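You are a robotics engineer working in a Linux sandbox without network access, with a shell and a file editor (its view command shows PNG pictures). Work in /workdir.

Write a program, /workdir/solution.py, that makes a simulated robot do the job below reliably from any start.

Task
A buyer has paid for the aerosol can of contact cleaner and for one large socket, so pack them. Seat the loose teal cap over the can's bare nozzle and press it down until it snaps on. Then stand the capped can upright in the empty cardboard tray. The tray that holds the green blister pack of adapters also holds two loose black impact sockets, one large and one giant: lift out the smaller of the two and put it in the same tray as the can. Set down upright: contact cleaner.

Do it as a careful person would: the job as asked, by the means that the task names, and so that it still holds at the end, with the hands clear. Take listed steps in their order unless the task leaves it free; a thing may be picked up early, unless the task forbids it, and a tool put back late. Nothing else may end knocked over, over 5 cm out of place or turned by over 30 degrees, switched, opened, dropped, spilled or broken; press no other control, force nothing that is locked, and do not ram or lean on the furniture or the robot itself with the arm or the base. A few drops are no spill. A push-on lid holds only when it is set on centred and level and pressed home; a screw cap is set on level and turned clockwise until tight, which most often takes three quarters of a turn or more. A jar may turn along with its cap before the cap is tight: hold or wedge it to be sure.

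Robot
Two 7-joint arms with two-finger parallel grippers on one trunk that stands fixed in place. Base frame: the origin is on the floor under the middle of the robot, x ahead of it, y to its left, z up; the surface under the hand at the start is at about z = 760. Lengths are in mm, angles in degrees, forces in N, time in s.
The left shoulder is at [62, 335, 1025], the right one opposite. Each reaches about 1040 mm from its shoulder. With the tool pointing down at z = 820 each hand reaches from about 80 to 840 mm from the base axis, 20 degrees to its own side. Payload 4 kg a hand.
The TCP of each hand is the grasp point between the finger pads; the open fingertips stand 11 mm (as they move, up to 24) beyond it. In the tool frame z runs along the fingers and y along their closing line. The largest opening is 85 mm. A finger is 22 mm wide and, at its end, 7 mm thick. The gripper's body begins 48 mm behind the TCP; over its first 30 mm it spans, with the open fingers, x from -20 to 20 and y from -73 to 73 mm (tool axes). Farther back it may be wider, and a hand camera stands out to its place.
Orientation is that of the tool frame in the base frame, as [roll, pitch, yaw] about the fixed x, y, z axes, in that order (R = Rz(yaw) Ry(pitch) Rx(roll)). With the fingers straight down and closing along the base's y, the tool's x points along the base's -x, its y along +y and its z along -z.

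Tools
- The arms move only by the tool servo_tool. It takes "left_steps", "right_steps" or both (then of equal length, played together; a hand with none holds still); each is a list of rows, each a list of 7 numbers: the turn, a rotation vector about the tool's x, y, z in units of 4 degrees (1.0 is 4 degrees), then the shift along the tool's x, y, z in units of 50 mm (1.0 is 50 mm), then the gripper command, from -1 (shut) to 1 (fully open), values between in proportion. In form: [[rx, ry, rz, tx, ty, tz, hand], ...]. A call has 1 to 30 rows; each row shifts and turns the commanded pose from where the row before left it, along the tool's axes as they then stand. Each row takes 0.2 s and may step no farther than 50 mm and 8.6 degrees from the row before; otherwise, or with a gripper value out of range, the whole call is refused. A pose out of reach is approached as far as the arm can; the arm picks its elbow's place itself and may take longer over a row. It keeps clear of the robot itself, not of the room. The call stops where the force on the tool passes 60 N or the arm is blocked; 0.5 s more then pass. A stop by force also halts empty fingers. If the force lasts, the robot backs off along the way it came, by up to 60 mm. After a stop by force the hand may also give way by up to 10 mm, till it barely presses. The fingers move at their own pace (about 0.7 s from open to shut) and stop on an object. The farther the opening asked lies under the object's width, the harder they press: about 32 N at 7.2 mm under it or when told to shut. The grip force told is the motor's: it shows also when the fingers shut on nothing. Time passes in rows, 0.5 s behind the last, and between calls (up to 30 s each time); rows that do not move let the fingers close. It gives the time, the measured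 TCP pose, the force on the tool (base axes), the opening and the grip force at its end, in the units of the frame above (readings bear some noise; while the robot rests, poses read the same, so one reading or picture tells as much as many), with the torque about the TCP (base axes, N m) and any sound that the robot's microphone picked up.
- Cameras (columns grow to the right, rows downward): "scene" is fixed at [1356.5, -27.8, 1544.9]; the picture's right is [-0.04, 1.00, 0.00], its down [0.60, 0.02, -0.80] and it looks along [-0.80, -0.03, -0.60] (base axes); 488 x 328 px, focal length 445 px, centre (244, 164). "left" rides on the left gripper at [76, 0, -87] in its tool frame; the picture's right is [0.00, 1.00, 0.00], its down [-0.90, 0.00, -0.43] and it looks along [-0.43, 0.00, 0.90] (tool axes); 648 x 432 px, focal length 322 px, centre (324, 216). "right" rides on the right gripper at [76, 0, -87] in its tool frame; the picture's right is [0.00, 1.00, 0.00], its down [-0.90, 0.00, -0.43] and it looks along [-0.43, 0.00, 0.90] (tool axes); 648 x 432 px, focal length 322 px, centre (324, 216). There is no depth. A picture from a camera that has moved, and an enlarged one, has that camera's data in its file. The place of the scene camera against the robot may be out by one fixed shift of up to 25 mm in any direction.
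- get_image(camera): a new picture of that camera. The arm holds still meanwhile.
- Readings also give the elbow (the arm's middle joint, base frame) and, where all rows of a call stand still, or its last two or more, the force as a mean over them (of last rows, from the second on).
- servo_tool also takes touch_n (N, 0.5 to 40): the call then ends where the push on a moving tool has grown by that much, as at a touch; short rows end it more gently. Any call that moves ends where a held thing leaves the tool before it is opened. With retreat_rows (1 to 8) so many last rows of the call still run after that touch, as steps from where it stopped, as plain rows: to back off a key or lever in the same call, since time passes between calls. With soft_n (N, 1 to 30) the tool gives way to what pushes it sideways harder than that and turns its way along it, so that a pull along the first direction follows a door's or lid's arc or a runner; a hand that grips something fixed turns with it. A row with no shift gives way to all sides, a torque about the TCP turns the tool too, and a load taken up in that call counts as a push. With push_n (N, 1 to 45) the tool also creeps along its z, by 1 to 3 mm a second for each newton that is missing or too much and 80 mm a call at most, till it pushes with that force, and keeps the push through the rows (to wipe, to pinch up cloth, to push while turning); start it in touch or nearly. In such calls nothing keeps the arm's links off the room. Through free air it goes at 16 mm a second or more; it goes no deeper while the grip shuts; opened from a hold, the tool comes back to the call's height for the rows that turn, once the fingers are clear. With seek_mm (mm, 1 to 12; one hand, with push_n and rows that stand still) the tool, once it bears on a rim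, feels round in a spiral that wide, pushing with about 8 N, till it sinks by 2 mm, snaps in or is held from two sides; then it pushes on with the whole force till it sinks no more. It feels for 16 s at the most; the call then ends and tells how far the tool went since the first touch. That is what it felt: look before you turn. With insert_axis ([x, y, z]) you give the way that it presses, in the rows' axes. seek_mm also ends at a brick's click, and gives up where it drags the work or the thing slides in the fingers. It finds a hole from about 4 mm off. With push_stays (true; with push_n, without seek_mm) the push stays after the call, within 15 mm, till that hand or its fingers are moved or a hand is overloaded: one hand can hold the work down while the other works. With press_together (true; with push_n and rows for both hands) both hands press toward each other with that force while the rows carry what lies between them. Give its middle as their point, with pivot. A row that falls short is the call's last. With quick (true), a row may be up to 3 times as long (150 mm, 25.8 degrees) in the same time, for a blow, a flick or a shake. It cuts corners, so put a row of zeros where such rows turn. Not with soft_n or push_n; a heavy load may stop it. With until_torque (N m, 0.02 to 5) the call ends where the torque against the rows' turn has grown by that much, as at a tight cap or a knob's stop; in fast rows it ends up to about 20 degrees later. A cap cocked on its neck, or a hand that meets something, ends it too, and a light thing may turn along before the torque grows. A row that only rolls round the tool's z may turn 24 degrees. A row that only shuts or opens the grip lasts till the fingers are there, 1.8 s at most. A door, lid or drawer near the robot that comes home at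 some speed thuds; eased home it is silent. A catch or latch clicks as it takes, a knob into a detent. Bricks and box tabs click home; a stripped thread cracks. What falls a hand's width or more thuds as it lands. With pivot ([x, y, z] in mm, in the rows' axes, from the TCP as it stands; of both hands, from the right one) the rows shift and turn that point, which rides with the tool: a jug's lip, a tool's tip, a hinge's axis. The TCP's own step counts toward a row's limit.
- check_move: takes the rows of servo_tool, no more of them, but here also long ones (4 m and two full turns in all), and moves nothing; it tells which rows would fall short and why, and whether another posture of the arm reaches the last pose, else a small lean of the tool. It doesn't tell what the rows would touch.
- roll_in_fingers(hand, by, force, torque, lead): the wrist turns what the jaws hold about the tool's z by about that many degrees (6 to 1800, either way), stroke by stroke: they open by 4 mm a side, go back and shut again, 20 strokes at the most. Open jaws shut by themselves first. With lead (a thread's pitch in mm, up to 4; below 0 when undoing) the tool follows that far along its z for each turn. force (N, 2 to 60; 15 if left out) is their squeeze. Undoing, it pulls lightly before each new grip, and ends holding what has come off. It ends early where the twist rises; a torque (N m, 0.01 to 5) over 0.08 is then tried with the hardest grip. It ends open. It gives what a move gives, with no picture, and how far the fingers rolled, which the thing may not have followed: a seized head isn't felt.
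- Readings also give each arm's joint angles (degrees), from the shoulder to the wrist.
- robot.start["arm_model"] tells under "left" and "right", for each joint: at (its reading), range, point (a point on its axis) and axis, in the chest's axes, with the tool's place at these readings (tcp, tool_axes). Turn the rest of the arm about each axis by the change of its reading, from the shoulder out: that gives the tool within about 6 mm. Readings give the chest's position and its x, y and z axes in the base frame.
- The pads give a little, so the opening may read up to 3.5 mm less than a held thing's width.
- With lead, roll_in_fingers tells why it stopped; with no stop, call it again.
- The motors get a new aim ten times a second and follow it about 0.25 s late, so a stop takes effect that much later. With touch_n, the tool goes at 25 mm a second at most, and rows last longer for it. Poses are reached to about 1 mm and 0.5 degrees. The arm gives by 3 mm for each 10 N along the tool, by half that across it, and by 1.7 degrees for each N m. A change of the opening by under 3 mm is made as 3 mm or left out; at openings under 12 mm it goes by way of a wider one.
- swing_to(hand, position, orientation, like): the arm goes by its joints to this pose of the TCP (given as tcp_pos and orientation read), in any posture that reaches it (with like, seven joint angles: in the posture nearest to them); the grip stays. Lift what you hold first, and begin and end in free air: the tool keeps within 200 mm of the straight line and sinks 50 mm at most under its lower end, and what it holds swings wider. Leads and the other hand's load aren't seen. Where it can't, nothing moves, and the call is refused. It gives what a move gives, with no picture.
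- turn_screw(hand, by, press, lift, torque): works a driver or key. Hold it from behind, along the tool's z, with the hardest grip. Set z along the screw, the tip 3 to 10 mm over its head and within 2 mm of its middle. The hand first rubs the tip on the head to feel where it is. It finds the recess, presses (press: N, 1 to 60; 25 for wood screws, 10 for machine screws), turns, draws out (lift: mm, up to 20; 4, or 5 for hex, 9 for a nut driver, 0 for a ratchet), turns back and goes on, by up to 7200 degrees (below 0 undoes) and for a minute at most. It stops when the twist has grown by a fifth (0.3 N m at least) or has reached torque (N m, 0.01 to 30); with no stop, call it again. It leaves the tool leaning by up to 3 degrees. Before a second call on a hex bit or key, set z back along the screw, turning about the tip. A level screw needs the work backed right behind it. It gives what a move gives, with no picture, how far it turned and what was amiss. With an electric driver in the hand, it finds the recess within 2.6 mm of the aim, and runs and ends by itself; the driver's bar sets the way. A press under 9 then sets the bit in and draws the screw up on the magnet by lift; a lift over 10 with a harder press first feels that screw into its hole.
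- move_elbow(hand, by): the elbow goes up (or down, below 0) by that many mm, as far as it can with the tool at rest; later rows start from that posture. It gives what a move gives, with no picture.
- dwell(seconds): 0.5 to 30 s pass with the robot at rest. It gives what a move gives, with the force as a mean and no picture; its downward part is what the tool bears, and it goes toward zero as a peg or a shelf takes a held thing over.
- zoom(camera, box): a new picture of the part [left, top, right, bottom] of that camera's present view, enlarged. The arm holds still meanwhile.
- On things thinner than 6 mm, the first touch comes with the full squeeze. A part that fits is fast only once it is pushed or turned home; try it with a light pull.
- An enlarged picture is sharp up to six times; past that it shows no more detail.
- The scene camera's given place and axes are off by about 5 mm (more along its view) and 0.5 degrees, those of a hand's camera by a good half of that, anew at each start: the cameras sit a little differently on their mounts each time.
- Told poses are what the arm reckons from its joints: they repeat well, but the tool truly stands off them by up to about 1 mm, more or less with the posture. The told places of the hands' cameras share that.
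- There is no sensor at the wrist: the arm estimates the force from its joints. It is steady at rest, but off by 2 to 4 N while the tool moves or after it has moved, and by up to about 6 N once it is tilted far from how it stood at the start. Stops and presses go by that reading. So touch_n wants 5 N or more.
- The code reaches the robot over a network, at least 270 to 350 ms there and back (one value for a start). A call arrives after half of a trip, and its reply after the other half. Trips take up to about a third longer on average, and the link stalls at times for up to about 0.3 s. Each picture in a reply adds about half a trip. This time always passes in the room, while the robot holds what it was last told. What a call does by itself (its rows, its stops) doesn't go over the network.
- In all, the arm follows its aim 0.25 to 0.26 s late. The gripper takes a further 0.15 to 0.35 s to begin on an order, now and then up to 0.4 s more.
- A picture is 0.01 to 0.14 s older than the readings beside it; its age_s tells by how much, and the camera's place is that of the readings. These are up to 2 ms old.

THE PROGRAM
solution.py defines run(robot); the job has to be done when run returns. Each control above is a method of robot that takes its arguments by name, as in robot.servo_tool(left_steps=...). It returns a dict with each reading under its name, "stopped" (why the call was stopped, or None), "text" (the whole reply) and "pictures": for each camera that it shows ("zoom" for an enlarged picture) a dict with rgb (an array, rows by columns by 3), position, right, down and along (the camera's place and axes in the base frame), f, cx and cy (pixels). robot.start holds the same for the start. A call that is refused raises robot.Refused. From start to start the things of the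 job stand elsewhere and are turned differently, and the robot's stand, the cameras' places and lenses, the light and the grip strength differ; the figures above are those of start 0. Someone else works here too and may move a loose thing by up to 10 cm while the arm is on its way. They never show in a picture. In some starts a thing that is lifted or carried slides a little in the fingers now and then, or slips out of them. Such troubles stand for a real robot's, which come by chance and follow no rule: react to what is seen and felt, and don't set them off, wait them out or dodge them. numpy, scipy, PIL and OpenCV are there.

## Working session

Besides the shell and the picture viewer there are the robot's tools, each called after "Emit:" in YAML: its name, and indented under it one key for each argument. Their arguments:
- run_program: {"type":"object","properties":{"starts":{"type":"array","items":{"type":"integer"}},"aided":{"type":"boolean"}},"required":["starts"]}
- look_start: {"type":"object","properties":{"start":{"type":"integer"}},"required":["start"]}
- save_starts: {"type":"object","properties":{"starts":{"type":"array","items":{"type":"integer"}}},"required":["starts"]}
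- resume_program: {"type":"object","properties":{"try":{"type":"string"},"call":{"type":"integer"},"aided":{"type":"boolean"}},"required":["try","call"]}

Start 0 reads:
clock: 0.0
left_tcp_pos: [541.9, 39.4, 1093.2]
left_orientation: [-180.0, 0.0, 180.0]
left_wrist_force: [0.0, 0.0, 0.0]
left_moment: [0.0, 0.0, 0.0]
left_finger_gap: 85.2
left_grasp_force: 0.0
left_joint angles: [26.5, 37.2, -11.2, 45.7, 6.8, 97.6, 145.4]
left_elbow: [289.1, 222.0, 1361.0]
right_tcp_pos: [428.6, -334.7, 1075.9]
right_orientation: [180.0, 0.1, 179.9]
right_wrist_force: [0.0, 0.0, 0.0]
right_moment: [0.0, 0.0, 0.0]
right_finger_gap: 85.2
right_grasp_force: 0.1
right_joint angles: [120.7, -39.8, 76.9, 93.8, 38.8, 95.3, 136.8]
right_elbow: [204.1, -552.1, 1352.2]
chest position: [-0.0, -0.0, 1024.9]
chest axes: [[1.0, -0.0002, 0.0], [0.0002, 1.0, 0.0], [0.0, 0.0, 1.0]]
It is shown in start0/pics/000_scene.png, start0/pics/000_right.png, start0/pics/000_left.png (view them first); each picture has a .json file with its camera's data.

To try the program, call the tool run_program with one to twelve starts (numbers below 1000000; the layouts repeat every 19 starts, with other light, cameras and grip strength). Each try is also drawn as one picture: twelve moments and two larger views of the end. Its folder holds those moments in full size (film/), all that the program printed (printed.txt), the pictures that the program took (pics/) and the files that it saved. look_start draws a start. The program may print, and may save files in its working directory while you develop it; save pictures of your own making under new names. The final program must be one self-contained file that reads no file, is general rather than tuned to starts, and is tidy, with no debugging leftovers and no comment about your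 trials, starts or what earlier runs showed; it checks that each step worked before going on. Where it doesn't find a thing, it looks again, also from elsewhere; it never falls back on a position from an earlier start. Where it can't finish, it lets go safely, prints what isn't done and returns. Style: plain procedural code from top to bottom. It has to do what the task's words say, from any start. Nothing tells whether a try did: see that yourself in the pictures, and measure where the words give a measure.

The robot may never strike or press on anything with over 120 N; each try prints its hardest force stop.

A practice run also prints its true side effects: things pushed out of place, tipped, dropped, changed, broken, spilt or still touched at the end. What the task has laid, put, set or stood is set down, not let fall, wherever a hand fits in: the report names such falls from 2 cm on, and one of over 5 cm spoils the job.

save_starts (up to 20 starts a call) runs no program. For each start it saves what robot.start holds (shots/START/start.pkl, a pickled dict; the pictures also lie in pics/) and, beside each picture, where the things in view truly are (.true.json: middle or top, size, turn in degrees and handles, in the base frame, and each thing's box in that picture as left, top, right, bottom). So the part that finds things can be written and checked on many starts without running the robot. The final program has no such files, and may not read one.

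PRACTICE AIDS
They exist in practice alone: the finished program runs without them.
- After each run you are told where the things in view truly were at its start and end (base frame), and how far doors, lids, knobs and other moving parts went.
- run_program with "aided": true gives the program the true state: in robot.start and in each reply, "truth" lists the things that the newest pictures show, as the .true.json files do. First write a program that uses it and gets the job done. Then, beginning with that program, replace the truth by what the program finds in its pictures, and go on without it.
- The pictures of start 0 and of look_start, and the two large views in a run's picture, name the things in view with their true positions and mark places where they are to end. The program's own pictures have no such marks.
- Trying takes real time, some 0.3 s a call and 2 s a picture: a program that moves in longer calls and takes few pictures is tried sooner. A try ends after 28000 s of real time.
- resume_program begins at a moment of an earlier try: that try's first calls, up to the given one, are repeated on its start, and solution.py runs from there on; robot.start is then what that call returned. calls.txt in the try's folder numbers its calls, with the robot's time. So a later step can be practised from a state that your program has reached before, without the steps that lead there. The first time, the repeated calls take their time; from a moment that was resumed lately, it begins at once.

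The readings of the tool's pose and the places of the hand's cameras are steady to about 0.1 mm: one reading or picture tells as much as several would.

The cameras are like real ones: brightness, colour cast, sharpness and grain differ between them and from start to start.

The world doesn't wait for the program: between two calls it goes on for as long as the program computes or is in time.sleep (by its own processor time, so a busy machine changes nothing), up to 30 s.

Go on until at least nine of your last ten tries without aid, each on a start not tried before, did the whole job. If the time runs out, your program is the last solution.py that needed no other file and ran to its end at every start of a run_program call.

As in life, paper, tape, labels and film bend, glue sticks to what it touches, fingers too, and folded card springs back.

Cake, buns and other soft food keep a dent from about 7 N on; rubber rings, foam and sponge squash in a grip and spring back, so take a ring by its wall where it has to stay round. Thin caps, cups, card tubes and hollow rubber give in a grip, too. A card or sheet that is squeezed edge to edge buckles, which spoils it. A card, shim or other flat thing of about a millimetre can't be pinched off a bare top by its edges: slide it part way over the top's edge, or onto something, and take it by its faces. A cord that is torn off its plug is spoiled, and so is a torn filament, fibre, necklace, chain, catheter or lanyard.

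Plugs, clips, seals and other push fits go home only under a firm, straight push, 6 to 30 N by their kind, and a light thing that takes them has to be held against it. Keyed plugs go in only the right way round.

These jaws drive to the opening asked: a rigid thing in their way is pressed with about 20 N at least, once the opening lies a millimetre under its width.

```bash
cd /workdir; ls -laR . | head -50; cat start0/pics/*.json; nproc; python3 -c "import cv2, scipy, numpy; print(cv2.__version__, scipy.__version__, numpy.__version__)"
```

```text
.:
total 16
drwxr-xr-x  4 agent agent 4096 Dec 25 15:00 .
drwxr-xr-x 22 root  root  4096 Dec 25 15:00 ..
drwxr-xr-x  2 agent agent 4096 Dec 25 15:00 pics
drwxr-xr-x  3 agent agent 4096 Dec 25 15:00 start0

./pics:
total 8
drwxr-xr-x 2 agent agent 4096 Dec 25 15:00 .
drwxr-xr-x 4 agent agent 4096 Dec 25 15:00 ..

./start0:
total 12
drwxr-xr-x 3 agent agent 4096 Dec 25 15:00 .
drwxr-xr-x 4 agent agent 4096 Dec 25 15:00 ..
drwxr-xr-x 2 agent agent 4096 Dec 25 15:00 pics

./start0/pics:
total 1136
drwxr-xr-x 2 agent agent   4096 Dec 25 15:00 .
drwxr-xr-x 3 agent agent   4096 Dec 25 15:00 ..
-rw-r--r-- 1 agent agent    189 Jan  1  1970 000_left.json
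-rw-r--r-- 1 agent agent 444529 Jan  1  1970 000_left.png
-rw-r--r-- 1 agent agent    195 Jan  1  1970 000_right.json
-rw-r--r-- 1 agent agent 399630 Jan  1  1970 000_right.png
-rw-r--r-- 1 agent agent    196 Jan  1  1970 000_scene.json
-rw-r--r-- 1 agent agent 291669 Jan  1  1970 000_scene.png
{"position": [465.0, 39.5, 1180.2], "right": [-0.0, 1.0, -0.0001], "down": [0.903, 0.0001, 0.4297], "along": [0.4297, -0.0001, -0.903], "f": 322.4, "cx": 324.0, "cy": 216.0, "age_s": 0.041}{"position": [352.7, -334.4, 1163.9], "right": [0.0007, 1.0, -0.0009], "down": [0.9025, -0.0003, 0.4309], "along": [0.4309, -0.001, -0.9025], "f": 322.4, "cx": 324.0, "cy": 216.0, "age_s": 0.034}{"position": [1356.5, -27.8, 1544.9], "right": [-0.0381, 0.9993, 0.0], "down": [0.6006, 0.0229, -0.7992], "along": [-0.7987, -0.0304, -0.601], "f": 444.6, "cx": 244.0, "cy": 164.0, "age_s": 0.096}2
4.12.0 1.16.1 2.3.5
```

View /workdir/start0/pics/000_scene.png

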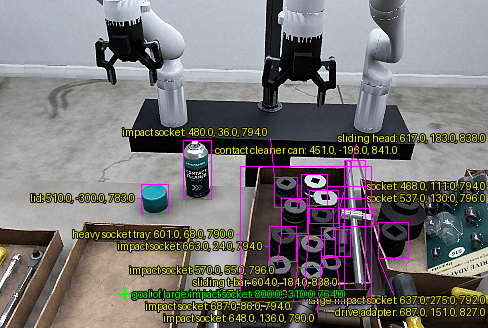

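View /workdir/start0/pics/000_right.png

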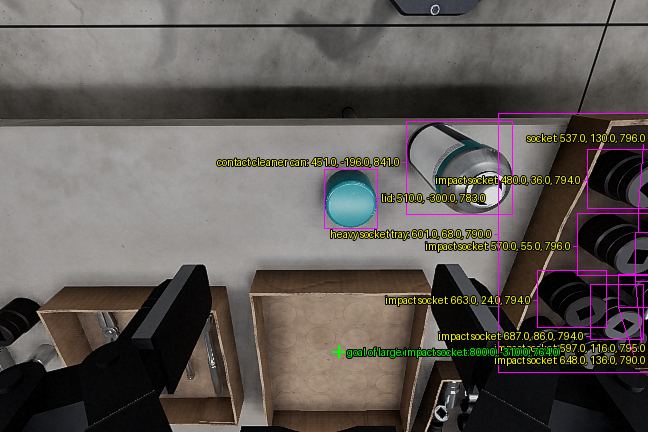

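View /workdir/start0/pics/000_left.png

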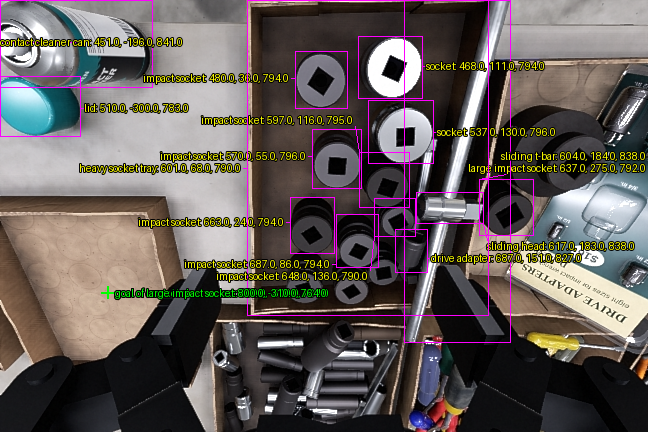

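Emit:
save_starts:
  starts: [0,1,2,3,4,5,6,7,8,9,10,11,12,13,14,15,16,17,18]

```text
shots/0: start.pkl, pics/000_scene.true.json, pics/000_right.true.json, pics/000_left.true.json
shots/1: start.pkl, pics/000_scene.true.json, pics/000_right.true.json, pics/000_left.true.json
shots/2: start.pkl, pics/000_scene.true.json, pics/000_right.true.json, pics/000_left.true.json
shots/3: start.pkl, pics/000_scene.true.json, pics/000_right.true.json, pics/000_left.true.json
shots/4: start.pkl, pics/000_scene.true.json, pics/000_right.true.json, pics/000_left.true.json
shots/5: start.pkl, pics/000_scene.true.json, pics/000_right.true.json, pics/000_left.true.json
shots/6: start.pkl, pics/000_scene.true.json, pics/000_right.true.json, pics/000_left.true.json
shots/7: start.pkl, pics/000_scene.true.json, pics/000_right.true.json, pics/000_left.true.json
shots/8: start.pkl, pics/000_scene.true.json, pics/000_right.true.json, pics/000_left.true.json
shots/9: start.pkl, pics/000_scene.true.json, pics/000_right.true.json, pics/000_left.true.json
shots/10: start.pkl, pics/000_scene.true.json, pics/000_right.true.json, pics/000_left.true.json
shots/11: start.pkl, pics/000_scene.true.json, pics/000_right.true.json, pics/000_left.true.json
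shots/12: start.pkl, pics/000_scene.true.json, pics/000_right.true.json, pics/000_left.true.json
shots/13: start.pkl, pics/000_scene.true.json, pics/000_right.true.json, pics/000_left.true.json
shots/14: start.pkl, pics/000_scene.true.json, pics/000_right.true.json, pics/000_left.true.json
shots/15: start.pkl, pics/000_scene.true.json, pics/000_right.true.json, pics/000_left.true.json
shots/16: start.pkl, pics/000_scene.true.json, pics/000_right.true.json, pics/000_left.true.json
shots/17: start.pkl, pics/000_scene.true.json, pics/000_right.true.json, pics/000_left.true.json
shots/18: start.pkl, pics/000_scene.true.json, pics/000_right.true.json, pics/000_left.true.json
```

```bash
cd /workdir; ls -R shots/0; for c in scene left right; do echo $c; python3 -c "
import json
d=json.load(open('shots/0/pics/000_$c.true.json'))
print(type(d))
if isinstance(d,dict):
    for k,v in d.items(): 
        if isinstance(v,list):
            for x in v: print(k,x)
        else: print(k,v)
else:
    for x in d: print(x)
"; done; python3 -c "
import pickle
s=pickle.load(open('shots/0/start.pkl','rb'))
for k,v in s.items():
    if k!='pictures': print(k, v)
print({k:list(v.keys()) for k,v in s['pictures'].items()})
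"
```

```text
shots/0:
pics
start.pkl

shots/0/pics:
000_left.json
000_left.png
000_left.true.json
000_right.json
000_right.png
000_right.true.json
000_scene.json
000_scene.png
000_scene.true.json
scene
<class 'dict'>
time_s 0.0
things {'name': 'contact cleaner can', 'centre': [451.0, -196.0, 841.0], 'size': [66.0, 66.0, 162.0], 'yaw': 96.0, 'tilt': 0, 'foot_top_z': [760.0, 921.0], 'box': [183, 140, 211, 199]}
things {'name': 'sold tray', 'top': [800.0, -310.0, 764.0], 'size': [180.0, 278.0], 'yaw': -90.0}
things {'name': 'large impact socket', 'centre': [637.0, 275.0, 792.0], 'size': [60.0, 60.0, 56.0], 'yaw': -52.0, 'tilt': 0, 'foot_top_z': [764.0, 820.0], 'box': [378, 222, 408, 258]}
things {'name': 'impact socket', 'centre': [570.0, 55.0, 796.0], 'size': [60.0, 60.0, 64.0], 'yaw': -4.0, 'tilt': 0, 'foot_top_z': [764.0, 828.0], 'box': [281, 198, 307, 233]}
things {'name': 'sliding t-bar', 'centre': [604.0, 184.0, 838.0], 'size': [428.0, 18.0, 18.0], 'yaw': 175.0, 'tilt': 6, 'foot_top_z': [818.0, 857.0], 'box': [344, 160, 365, 289]}
things {'name': 'lid', 'centre': [510.0, -300.0, 783.0], 'size': [66.0, 66.0, 46.0], 'yaw': -90.0, 'tilt': 0, 'foot_top_z': [760.0, 805.0], 'box': [141, 184, 168, 213]}
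things {'name': 'sliding head', 'centre': [617.0, 183.0, 838.0], 'moves': 'slides', 'axis': [-0.99, 0.1, -0.04], 'now': 0.0, 'shut_open': [-171.0, 197.0], 'box': [339, 208, 373, 226]}
things {'name': 'impact socket', 'centre': [480.0, 36.0, 794.0], 'size': [58.0, 58.0, 60.0], 'yaw': -34.0, 'tilt': 0, 'foot_top_z': [764.0, 824.0], 'box': [274, 177, 297, 207]}
things {'name': 'socket', 'centre': [537.0, 130.0, 796.0], 'size': [66.0, 66.0, 64.0], 'yaw': -86.0, 'tilt': 0, 'foot_top_z': [764.0, 828.0], 'box': [309, 190, 338, 223]}
things {'name': 'impact socket', 'centre': [597.0, 116.0, 795.0], 'size': [56.0, 56.0, 62.0], 'yaw': -17.0, 'tilt': 0, 'foot_top_z': [764.0, 826.0], 'box': [308, 208, 333, 239]}
things {'name': 'socket', 'centre': [468.0, 111.0, 794.0], 'size': [62.0, 62.0, 60.0], 'yaw': -21.0, 'tilt': 0, 'foot_top_z': [764.0, 824.0], 'box': [301, 174, 327, 205]}
things {'name': 'drive adapter', 'centre': [687.0, 151.0, 827.0], 'size': [56.0, 33.0, 31.0], 'yaw': -6.0, 'tilt': 24, 'foot_top_z': [802.0, 852.0], 'box': [335, 229, 350, 256]}
things {'name': 'impact socket', 'centre': [663.0, 24.0, 794.0], 'size': [60.0, 60.0, 60.0], 'yaw': -57.0, 'tilt': 0, 'foot_top_z': [764.0, 824.0], 'box': [269, 226, 296, 261]}
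things {'name': 'heavy socket tray', 'centre': [601.0, 68.0, 790.0], 'size': [271.0, 397.0, 60.0], 'yaw': -90.0, 'tilt': 0, 'foot_top_z': [760.0, 820.0], 'box': [240, 166, 371, 301]}
things {'name': 'impact socket', 'centre': [687.0, 86.0, 794.0], 'size': [56.0, 56.0, 60.0], 'yaw': -26.0, 'tilt': 0, 'foot_top_z': [764.0, 824.0], 'box': [297, 235, 324, 267]}
things {'name': 'impact socket', 'centre': [648.0, 136.0, 790.0], 'size': [47.0, 47.0, 52.0], 'yaw': -59.0, 'tilt': 0, 'foot_top_z': [764.0, 816.0], 'box': [321, 227, 339, 256]}
left
<class 'dict'>
time_s 0.0
things {'name': 'contact cleaner can', 'centre': [451.0, -196.0, 841.0], 'size': [66.0, 66.0, 162.0], 'yaw': 96.0, 'tilt': 0, 'foot_top_z': [760.0, 921.0], 'box': [0, 0, 152, 87]}
things {'name': 'sold tray', 'top': [800.0, -310.0, 764.0], 'size': [180.0, 278.0], 'yaw': -90.0}
things {'name': 'large impact socket', 'centre': [637.0, 275.0, 792.0], 'size': [60.0, 60.0, 56.0], 'yaw': -52.0, 'tilt': 0, 'foot_top_z': [764.0, 820.0], 'box': [479, 179, 533, 235]}
things {'name': 'impact socket', 'centre': [570.0, 55.0, 796.0], 'size': [60.0, 60.0, 64.0], 'yaw': -4.0, 'tilt': 0, 'foot_top_z': [764.0, 828.0], 'box': [312, 129, 361, 188]}
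things {'name': 'sliding t-bar', 'centre': [604.0, 184.0, 838.0], 'size': [428.0, 18.0, 18.0], 'yaw': 175.0, 'tilt': 6, 'foot_top_z': [818.0, 857.0], 'box': [404, 0, 510, 342]}
things {'name': 'lid', 'centre': [510.0, -300.0, 783.0], 'size': [66.0, 66.0, 46.0], 'yaw': -90.0, 'tilt': 0, 'foot_top_z': [760.0, 805.0], 'box': [0, 76, 80, 136]}
things {'name': 'sliding head', 'centre': [617.0, 183.0, 838.0], 'moves': 'slides', 'axis': [-0.99, 0.1, -0.04], 'now': 0.0, 'shut_open': [-171.0, 197.0], 'box': [416, 192, 483, 223]}
things {'name': 'impact socket', 'centre': [480.0, 36.0, 794.0], 'size': [58.0, 58.0, 60.0], 'yaw': -34.0, 'tilt': 0, 'foot_top_z': [764.0, 824.0], 'box': [295, 51, 347, 108]}
things {'name': 'socket', 'centre': [537.0, 130.0, 796.0], 'size': [66.0, 66.0, 64.0], 'yaw': -86.0, 'tilt': 0, 'foot_top_z': [764.0, 828.0], 'box': [368, 100, 433, 163]}
things {'name': 'impact socket', 'centre': [597.0, 116.0, 795.0], 'size': [56.0, 56.0, 62.0], 'yaw': -17.0, 'tilt': 0, 'foot_top_z': [764.0, 826.0], 'box': [359, 152, 409, 207]}
things {'name': 'socket', 'centre': [468.0, 111.0, 794.0], 'size': [62.0, 62.0, 60.0], 'yaw': -21.0, 'tilt': 0, 'foot_top_z': [764.0, 824.0], 'box': [358, 36, 422, 98]}
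things {'name': 'drive adapter', 'centre': [687.0, 151.0, 827.0], 'size': [56.0, 33.0, 31.0], 'yaw': -6.0, 'tilt': 24, 'foot_top_z': [802.0, 852.0], 'box': [395, 229, 427, 272]}
things {'name': 'impact socket', 'centre': [663.0, 24.0, 794.0], 'size': [60.0, 60.0, 60.0], 'yaw': -57.0, 'tilt': 0, 'foot_top_z': [764.0, 824.0], 'box': [290, 197, 334, 253]}
things {'name': 'heavy socket tray', 'centre': [601.0, 68.0, 790.0], 'size': [271.0, 397.0, 60.0], 'yaw': -90.0, 'tilt': 0, 'foot_top_z': [760.0, 820.0], 'box': [247, 0, 488, 315]}
things {'name': 'impact socket', 'centre': [687.0, 86.0, 794.0], 'size': [56.0, 56.0, 60.0], 'yaw': -26.0, 'tilt': 0, 'foot_top_z': [764.0, 824.0], 'box': [336, 214, 378, 267]}
things {'name': 'impact socket', 'centre': [648.0, 136.0, 790.0], 'size': [47.0, 47.0, 52.0], 'yaw': -59.0, 'tilt': 0, 'foot_top_z': [764.0, 816.0], 'box': [374, 198, 415, 236]}
right
<class 'dict'>
time_s 0.0
things {'name': 'contact cleaner can', 'centre': [451.0, -196.0, 841.0], 'size': [66.0, 66.0, 162.0], 'yaw': 96.0, 'tilt': 0, 'foot_top_z': [760.0, 921.0], 'box': [406, 121, 512, 214]}
things {'name': 'sold tray', 'top': [800.0, -310.0, 764.0], 'size': [180.0, 278.0], 'yaw': -90.0}
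things {'name': 'large impact socket', 'centre': [637.0, 275.0, 792.0], 'size': [60.0, 60.0, 56.0], 'yaw': -52.0, 'tilt': 0, 'foot_top_z': [764.0, 820.0]}
things {'name': 'impact socket', 'centre': [570.0, 55.0, 796.0], 'size': [60.0, 60.0, 64.0], 'yaw': -4.0, 'tilt': 0, 'foot_top_z': [764.0, 828.0], 'box': [577, 213, 648, 275]}
things {'name': 'sliding t-bar', 'centre': [604.0, 184.0, 838.0], 'size': [428.0, 18.0, 18.0], 'yaw': 175.0, 'tilt': 6, 'foot_top_z': [818.0, 857.0]}
things {'name': 'lid', 'centre': [510.0, -300.0, 783.0], 'size': [66.0, 66.0, 46.0], 'yaw': -90.0, 'tilt': 0, 'foot_top_z': [760.0, 805.0], 'box': [324, 169, 377, 228]}
things {'name': 'sliding head', 'centre': [617.0, 183.0, 838.0], 'moves': 'slides', 'axis': [-0.99, 0.1, -0.04], 'now': 0.0, 'shut_open': [-171.0, 197.0]}
things {'name': 'impact socket', 'centre': [480.0, 36.0, 794.0], 'size': [58.0, 58.0, 60.0], 'yaw': -34.0, 'tilt': 0, 'foot_top_z': [764.0, 824.0], 'box': [587, 149, 648, 208]}
things {'name': 'socket', 'centre': [537.0, 130.0, 796.0], 'size': [66.0, 66.0, 64.0], 'yaw': -86.0, 'tilt': 0, 'foot_top_z': [764.0, 828.0], 'box': [638, 208, 648, 232]}
things {'name': 'impact socket', 'centre': [597.0, 116.0, 795.0], 'size': [56.0, 56.0, 62.0], 'yaw': -17.0, 'tilt': 0, 'foot_top_z': [764.0, 826.0], 'box': [635, 232, 648, 281]}
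things {'name': 'socket', 'centre': [468.0, 111.0, 794.0], 'size': [62.0, 62.0, 60.0], 'yaw': -21.0, 'tilt': 0, 'foot_top_z': [764.0, 824.0]}
things {'name': 'drive adapter', 'centre': [687.0, 151.0, 827.0], 'size': [56.0, 33.0, 31.0], 'yaw': -6.0, 'tilt': 24, 'foot_top_z': [802.0, 852.0]}
things {'name': 'impact socket', 'centre': [663.0, 24.0, 794.0], 'size': [60.0, 60.0, 60.0], 'yaw': -57.0, 'tilt': 0, 'foot_top_z': [764.0, 824.0], 'box': [537, 270, 606, 327]}
things {'name': 'heavy socket tray', 'centre': [601.0, 68.0, 790.0], 'size': [271.0, 397.0, 60.0], 'yaw': -90.0, 'tilt': 0, 'foot_top_z': [760.0, 820.0], 'box': [498, 113, 648, 372]}
things {'name': 'impact socket', 'centre': [687.0, 86.0, 794.0], 'size': [56.0, 56.0, 60.0], 'yaw': -26.0, 'tilt': 0, 'foot_top_z': [764.0, 824.0], 'box': [590, 284, 643, 339]}
things {'name': 'impact socket', 'centre': [648.0, 136.0, 790.0], 'size': [47.0, 47.0, 52.0], 'yaw': -59.0, 'tilt': 0, 'foot_top_z': [764.0, 816.0], 'box': [618, 274, 648, 307]}
stopped None
text clock: 0.0
left_tcp_pos: [541.9, 39.4, 1093.2]
left_orientation: [-180.0, 0.0, 180.0]
left_wrist_force: [0.0, 0.0, 0.0]
left_moment: [0.0, 0.0, 0.0]
left_finger_gap: 85.2
left_grasp_force: 0.0
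left_joint angles: [26.5, 37.2, -11.2, 45.7, 6.8, 97.6, 145.4]
left_elbow: [289.1, 222.0, 1361.0]
right_tcp_pos: [428.6, -334.7, 1075.9]
right_orientation: [180.0, 0.1, 179.9]
right_wrist_force: [0.0, 0.0, 0.0]
right_moment: [0.0, 0.0, 0.0]
right_finger_gap: 85.2
right_grasp_force: 0.1
right_joint angles: [120.7, -39.8, 76.9, 93.8, 38.8, 95.3, 136.8]
right_elbow: [204.1, -552.1, 1352.2]
chest position: [-0.0, -0.0, 1024.9]
chest axes: [[1.0, -0.0002, 0.0], [0.0002, 1.0, 0.0], [0.0, 0.0, 1.0]]
clock 0.0
left_tcp_pos [541.9, 39.4, 1093.2]
left_orientation [-180.0, 0.0, 180.0]
left_wrist_force [0.0, 0.0, 0.0]
left_moment [0.0, 0.0, 0.0]
left_finger_gap 85.2
left_grasp_force 0.0
left_joint angles [26.5, 37.2, -11.2, 45.7, 6.8, 97.6, 145.4]
left_elbow [289.1, 222.0, 1361.0]
right_tcp_pos [428.6, -334.7, 1075.9]
right_orientation [180.0, 0.1, 179.9]
right_wrist_force [0.0, 0.0, 0.0]
right_moment [0.0, 0.0, 0.0]
right_finger_gap 85.2
right_grasp_force 0.1
right_joint angles [120.7, -39.8, 76.9, 93.8, 38.8, 95.3, 136.8]
right_elbow [204.1, -552.1, 1352.2]
chest position [-0.0, -0.0, 1024.9]
chest axes [[1.0, -0.0002, 0.0], [0.0002, 1.0, 0.0], [0.0, 0.0, 1.0]]
arm_model {'left': {'at': [26.54, 37.22, -11.2, 45.67, 6.82, 97.62, 145.41], 'range': [[-175.0, 175.0], [-126.0, 126.0], [-175.0, 175.0], [2.0, 145.0], [-175.0, 175.0], [-117.0, 117.0], [-175.0, 175.0]], 'point': [[60.0, 330.0, -128.4], [62.4, 334.8, 0.0], [179.1, 283.7, 167.5], [289.2, 221.6, 335.8], [455.6, 99.2, 364.1], [542.0, 39.4, 378.1], [541.8, 39.4, 210.6]], 'axis': [[0.0, 0.0, -1.0], [0.4468, 0.8946, 0.0], [0.5411, -0.2702, 0.7964], [0.5767, 0.8085, -0.1175], [0.8159, -0.5629, 0.1321], [0.5678, 0.8232, 0.0003], [-0.0003, 0.0006, -1.0]], 'slides': [False, False, False, False, False, False, False], 'tcp': [541.8, 39.4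, 68.6], 'tool_axes': [[-1.0, 0.0001, 0.0003], [0.0001, 1.0, 0.0006], [-0.0003, 0.0006, -1.0]]}, 'right': {'at': [120.7, -39.8, 76.95, 93.78, 38.84, 95.34, 136.77], 'range': [[-175.0, 175.0], [-126.0, 126.0], [-175.0, 175.0], [2.0, 145.0], [-175.0, 175.0], [-117.0, 117.0], [-175.0, 175.0]], 'point': [[60.0, -330.0, -128.4], [64.6, -327.3, 0.0], [138.9, -439.8, 161.6], [204.0, -552.2, 327.2], [351.6, -406.8, 350.7], [428.3, -334.5, 360.6], [428.4, -334.5, 193.1]], 'axis': [[0.0, 0.0, 1.0], [-0.8598, -0.5106, 0.0], [-0.3268, 0.5504, -0.7682], [-0.5763, 0.5282, 0.6236], [-0.7259, -0.6814, -0.0935], [-0.6844, 0.7291, -0.001], [-0.001, 0.0004, 1.0]], 'slides': [False, False, False, False, False, False, False], 'tcp': [428.5, -334.5, 51.1], 'tool_axes': [[-1.0, 0.0007, -0.001], [0.0007, 1.0, -0.0004], [0.001, -0.0004, -1.0]]}}
{'scene': ['position', 'right', 'down', 'along', 'f', 'cx', 'cy', 'age_s', 'rgb'], 'right': ['position', 'right', 'down', 'along', 'f', 'cx', 'cy', 'age_s', 'rgb'], 'left': ['position', 'right', 'down', 'along', 'f', 'cx', 'cy', 'age_s', 'rgb']}
```

```bash
cd /workdir; mkdir -p dev; cat > dev/mont.py <<'E'
import pickle, numpy as np, cv2
for cam in ['scene','left','right']:
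    ims=[]
    for i in range(19):
        s=pickle.load(open(f'shots/{i}/start.pkl','rb'))
        im=s['pictures'][cam]['rgb'][:,:,::-1].copy()
        im=cv2.resize(im,(488,328))
        cv2.putText(im,str(i),(5,25),0,0.9,(0,255,255),2)
        ims.append(im)
    ims.append(ims[0]*0)
    cv2.imwrite(f'dev/m_{cam}.png',np.vstack([np.hstack(ims[r*4:r*4+4]) for r in range(5)]))
E
python3 dev/mont.py
```

```text
(no output)
```

View /workdir/dev/m_scene.png

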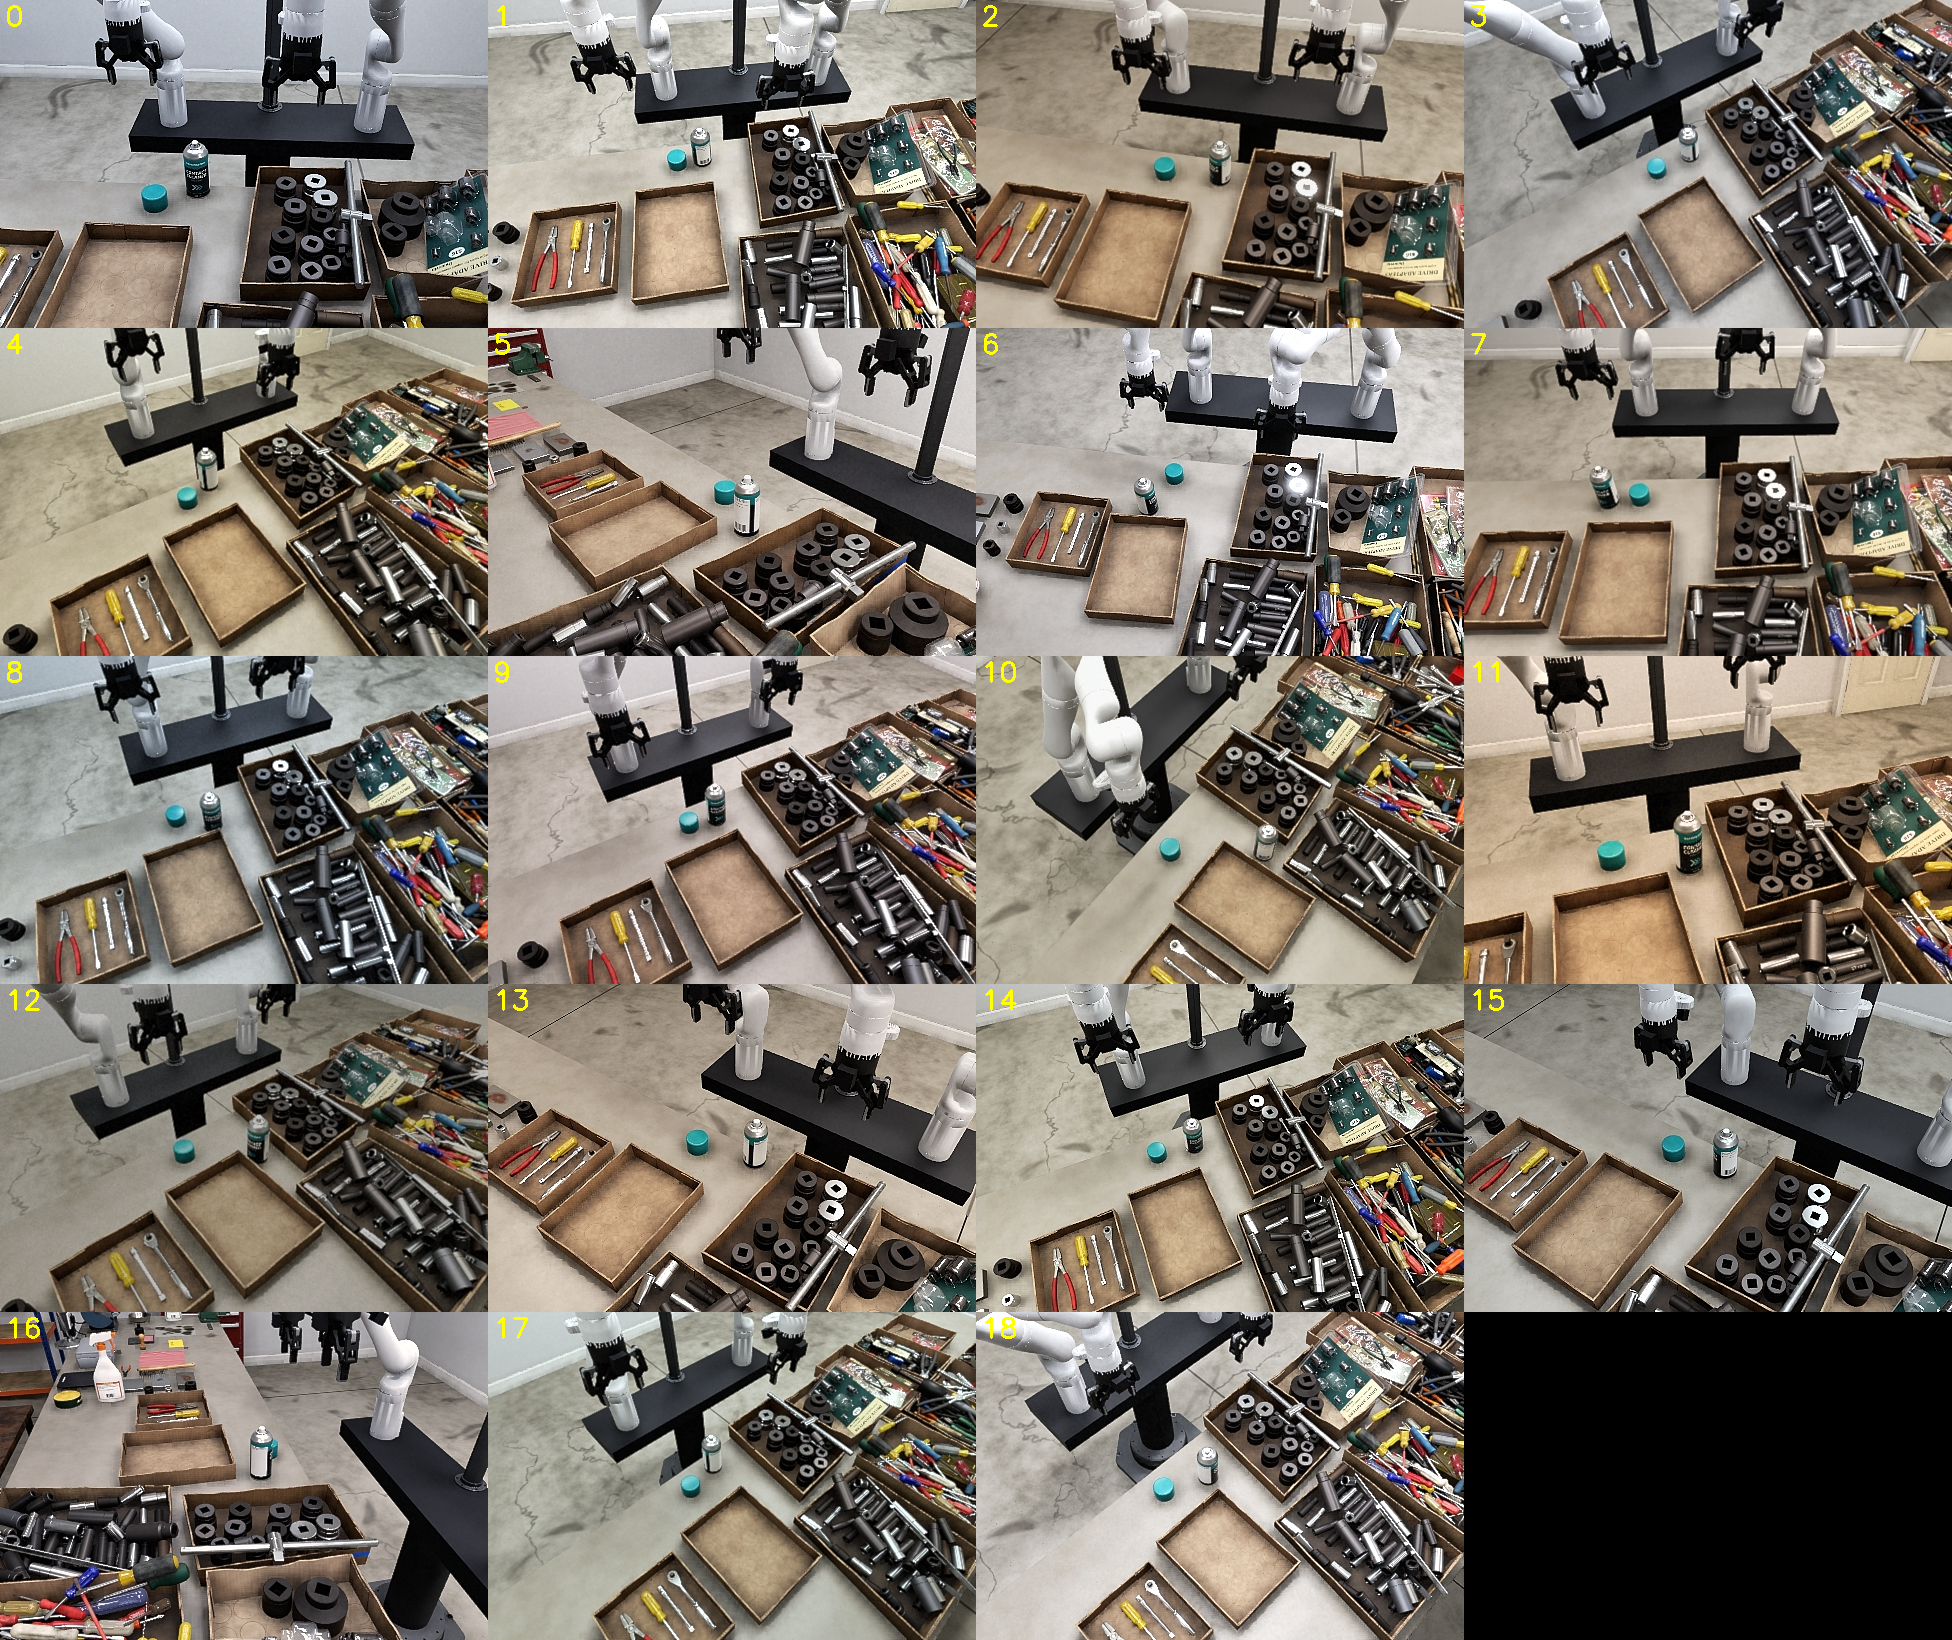

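```bash
cd /workdir; cat > dev/tab.py <<'E'
import json,pickle,numpy as np
for i in range(19):
    T={}
    for c in ['scene','left','right']:
        for x in json.load(open(f'shots/{i}/pics/000_{c}.true.json'))['things']:
            T.setdefault(x['name'],x)
    s=pickle.load(open(f'shots/{i}/start.pkl','rb'))
    def f(n):
        x=T.get(n)
        if not x: return 'none'
        return str([int(v) for v in x.get('centre',x.get('top'))])+' y%d'%x['yaw']+' '+str([int(v) for v in x['size']])
    print(i,'can',f('contact cleaner can'),'| lid',f('lid'),'| tray',f('sold tray'),'| sock',f('large impact socket'),'| hv',f('heavy socket tray'))
    print('    L',s['left_tcp_pos'],s['left_orientation'],'R',s['right_tcp_pos'],s['right_orientation'], s['chest position'], 'f',s['pictures']['left']['f'],s['pictures']['right']['f'], s['pictures']['left']['rgb'].shape, s['pictures']['scene']['rgb'].shape, set(T)-{'contact cleaner can','lid','sold tray','large impact socket','heavy socket tray','impact socket','socket','sliding t-bar','sliding head','drive adapter'})
E
python3 dev/tab.py
```

```text
0 can [451, -196, 841] y96 [66, 66, 162] | lid [510, -300, 783] y-90 [66, 66, 46] | tray [800, -310, 764] y-90 [180, 278] | sock [637, 275, 792] y-52 [60, 60, 56] | hv [601, 68, 790] y-90 [271, 397, 60]
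    L [541.9, 39.4, 1093.2] [-180.0, 0.0, 180.0] R [428.6, -334.7, 1075.9] [180.0, 0.1, 179.9] [-0.0, -0.0, 1024.9] f 322.4 322.4 (432, 648, 3) (328, 488, 3) set()
1 can [457, -213, 841] y-17 [66, 66, 162] | lid none | tray [750, -310, 764] y-90 [180, 278] | sock [587, 275, 792] y-52 [60, 60, 56] | hv [551, 69, 790] y-90 [271, 397, 60]
    L [543.2, 14.1, 1081.3] [180.0, 0.0, -180.0] R [453.9, -429.5, 1113.6] [180.0, 0.0, 180.0] [-0.0, -0.0, 1024.9] f 322.4 322.4 (432, 648, 3) (328, 488, 3) set()
2 can [499, -78, 841] y40 [66, 66, 162] | lid [510, -250, 783] y-90 [66, 66, 46] | tray [800, -260, 764] y-90 [180, 278] | sock [637, 325, 792] y-52 [60, 60, 56] | hv [601, 118, 790] y-90 [271, 397, 60]
    L [435.1, 149.1, 1123.3] [180.0, 0.0, 180.0] R [464.6, -282.0, 1075.7] [179.9, 0.0, 179.9] [-0.2, -0.0, 1024.8] f 322.4 322.4 (432, 648, 3) (328, 488, 3) {'giant impact socket'}
3 can [465, -119, 841] y-89 [66, 66, 162] | lid [460, -250, 783] y-90 [66, 66, 46] | tray [750, -260, 764] y-90 [180, 278] | sock [587, 325, 792] y-52 [60, 60, 56] | hv [551, 118, 790] y-90 [271, 397, 60]
    L [439.6, 136.5, 1138.4] [-180.0, 0.1, -179.9] R [367.6, -276.4, 1135.5] [-180.0, 0.0, 179.8] [0.0, -0.1, 1024.9] f 322.4 322.4 (432, 648, 3) (328, 488, 3) set()
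4 can [524, -252, 841] y-136 [66, 66, 162] | lid none | tray [850, -360, 764] y-90 [180, 278] | sock [687, 225, 792] y-52 [60, 60, 56] | hv [651, 19, 790] y-90 [271, 397, 60]
    L [543.3, 4.2, 1059.7] [180.0, 0.0, -180.0] R [402.6, -365.3, 1149.0] [-180.0, 0.1, -180.0] [0.0, -0.0, 1024.8] f 322.4 322.4 (432, 648, 3) (328, 488, 3) {'extension bar'}
5 can [569, -147, 841] y-19 [66, 66, 162] | lid [510, -300, 783] y-90 [66, 66, 46] | tray [800, -310, 764] y-90 [180, 278] | sock [637, 275, 792] y-52 [60, 60, 56] | hv [601, 68, 790] y-90 [271, 397, 60]
    L [370.0, 68.1, 1131.2] [-180.0, 0.0, 180.0] R [415.3, -350.9, 1141.2] [-179.9, 0.0, 179.9] [0.1, 0.1, 1024.8] f 322.4 322.4 (432, 648, 3) (328, 488, 3) set()
6 can [653, -411, 841] y176 [66, 66, 162] | lid [510, -350, 783] y-90 [66, 66, 46] | tray [877, -383, 764] y-87 [180, 278] | sock [637, 225, 792] y-52 [60, 60, 56] | hv [601, 19, 790] y-90 [271, 397, 60]
    L [543.6, -9.9, 1063.0] [-180.0, 0.0, 180.0] R [463.5, -422.4, 1052.7] [180.0, 0.0, 180.0] [0.2, 0.2, 1024.8] f 322.4 322.4 (432, 648, 3) (328, 488, 3) set()
7 can [571, -400, 841] y74 [66, 66, 162] | lid [560, -300, 783] y-90 [66, 66, 46] | tray [850, -310, 764] y-90 [180, 278] | sock [687, 275, 792] y-52 [60, 60, 56] | hv [651, 68, 790] y-90 [271, 397, 60]
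    L [459.8, 13.8, 1162.8] [-180.0, 0.1, -180.0] R [479.8, -384.6, 1104.0] [-180.0, 0.0, 180.0] [-0.1, 0.1, 1024.7] f 322.4 322.4 (432, 648, 3) (328, 488, 3) set()
8 can [529, -243, 841] y87 [66, 66, 162] | lid [460, -350, 783] y-90 [66, 66, 46] | tray [750, -360, 764] y-90 [180, 278] | sock [587, 225, 792] y-52 [60, 60, 56] | hv [551, 19, 790] y-90 [271, 397, 60]
    L [460.1, -7.3, 1163.2] [180.0, 0.1, -179.9] R [393.5, -374.7, 1148.8] [-180.0, 0.0, -180.0] [-0.0, 0.1, 1024.8] f 322.4 322.4 (432, 648, 3) (328, 488, 3) set()
9 can [527, -155, 841] y84 [66, 66, 162] | lid [510, -250, 783] y-90 [66, 66, 46] | tray [800, -260, 764] y-90 [180, 278] | sock [637, 325, 792] y-52 [60, 60, 56] | hv [601, 118, 790] y-90 [271, 397, 60]
    L [438.9, 134.1, 1064.5] [-180.0, -0.2, 179.9] R [457.7, -376.8, 1064.2] [-180.0, 0.0, -179.9] [-0.2, 0.1, 1024.8] f 322.4 322.4 (432, 648, 3) (328, 488, 3) set()
10 can [701, -176, 841] y-89 [66, 66, 162] | lid [460, -350, 783] y-90 [66, 66, 46] | tray [750, -360, 764] y-90 [180, 278] | sock [587, 225, 792] y-52 [60, 60, 56] | hv [551, 19, 790] y-90 [271, 397, 60]
    L [458.8, 34.0, 1162.4] [180.0, 0.0, 180.0] R [458.4, -427.8, 1061.1] [180.0, 0.1, -179.9] [-0.1, 0.0, 1025.0] f 322.4 322.4 (432, 648, 3) (328, 488, 3) set()
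11 can [629, -74, 841] y106 [66, 66, 162] | lid [560, -250, 783] y-90 [66, 66, 46] | tray [850, -260, 764] y-90 [180, 278] | sock [687, 325, 792] y-52 [60, 60, 56] | hv [651, 118, 790] y-90 [271, 397, 60]
    L [436.0, 146.3, 1127.4] [-180.0, 0.0, 180.0] R [469.6, -273.6, 1090.3] [180.0, 0.0, 180.0] [0.0, 0.0, 1024.8] f 322.4 322.4 (432, 648, 3) (328, 488, 3) {'giant impact socket'}
12 can [658, -130, 841] y12 [66, 66, 162] | lid [510, -300, 783] y-90 [66, 66, 46] | tray [800, -310, 764] y-90 [180, 278] | sock [637, 275, 792] y-52 [60, 60, 56] | hv [601, 68, 790] y-90 [271, 397, 60]
    L [442.8, 123.4, 1069.0] [179.9, -0.1, -180.0] R [459.6, -290.5, 1081.4] [-179.9, 0.2, 179.9] [0.0, 0.1, 1024.8] f 322.4 322.4 (432, 648, 3) (328, 488, 3) {'giant impact socket'}
13 can [410, -85, 841] y-79 [66, 66, 162] | lid [460, -250, 783] y-90 [66, 66, 46] | tray [750, -260, 764] y-90 [180, 278] | sock [587, 325, 792] y-52 [60, 60, 56] | hv [551, 118, 790] y-90 [271, 397, 60]
    L [440.7, 133.7, 1111.0] [180.0, 0.1, -179.9] R [404.4, -219.0, 1158.4] [-180.0, 0.1, 180.0] [0.1, -0.0, 1024.8] f 322.4 322.4 (432, 648, 3) (328, 488, 3) set()
14 can [475, -216, 841] y101 [66, 66, 162] | lid [460, -350, 783] y-90 [66, 66, 46] | tray [750, -360, 764] y-90 [180, 278] | sock [587, 225, 792] y-52 [60, 60, 56] | hv [551, 19, 790] y-90 [271, 397, 60]
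    L [459.7, 17.6, 1162.4] [-180.0, 0.0, -180.0] R [390.3, -378.1, 1152.4] [180.0, -0.1, 179.9] [0.2, 0.0, 1025.0] f 322.4 322.4 (432, 648, 3) (328, 488, 3) set()
15 can [436, -146, 841] y27 [66, 66, 162] | lid [460, -300, 783] y-90 [66, 66, 46] | tray [750, -310, 764] y-90 [180, 278] | sock [587, 275, 792] y-52 [60, 60, 56] | hv [551, 68, 790] y-90 [271, 397, 60]
    L [457.0, 49.9, 1163.1] [-179.9, 0.1, 179.9] R [444.2, -314.0, 1054.5] [180.0, 0.1, -180.0] [0.0, 0.1, 1024.9] f 322.4 322.4 (432, 648, 3) (328, 488, 3) set()
16 can [559, -142, 841] y-89 [66, 66, 162] | lid [510, -250, 783] y-90 [66, 66, 46] | tray [800, -260, 764] y-90 [180, 278] | sock [637, 325, 792] y-52 [60, 60, 56] | hv [601, 118, 790] y-90 [271, 397, 60]
    L [457.0, 52.5, 1154.6] [180.0, 0.0, -180.0] R [437.0, -323.8, 1059.1] [-180.0, 0.2, -179.9] [-0.1, 0.1, 1024.6] f 322.4 322.4 (432, 648, 3) (328, 488, 3) set()
17 can [485, -230, 841] y-159 [66, 66, 162] | lid none | tray [800, -360, 764] y-90 [180, 278] | sock [637, 225, 792] y-52 [60, 60, 56] | hv [601, 19, 790] y-90 [271, 397, 60]
    L [542.9, 22.2, 1063.7] [180.0, 0.0, -180.0] R [416.2, -433.7, 1161.3] [-180.0, 0.0, 180.0] [0.1, 0.2, 1024.7] f 322.4 322.4 (432, 648, 3) (328, 488, 3) {'extension bar'}
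18 can [616, -212, 841] y135 [66, 66, 162] | lid [560, -350, 783] y-90 [66, 66, 46] | tray [850, -360, 764] y-90 [180, 278] | sock [687, 225, 792] y-52 [60, 60, 56] | hv [651, 18, 790] y-90 [271, 397, 60]
    L [542.8, 32.6, 1093.6] [180.0, -0.1, -180.0] R [419.6, -345.7, 1087.6] [180.0, 0.0, 179.9] [0.1, -0.1, 1024.6] f 322.4 322.4 (432, 648, 3) (328, 488, 3) set()
```

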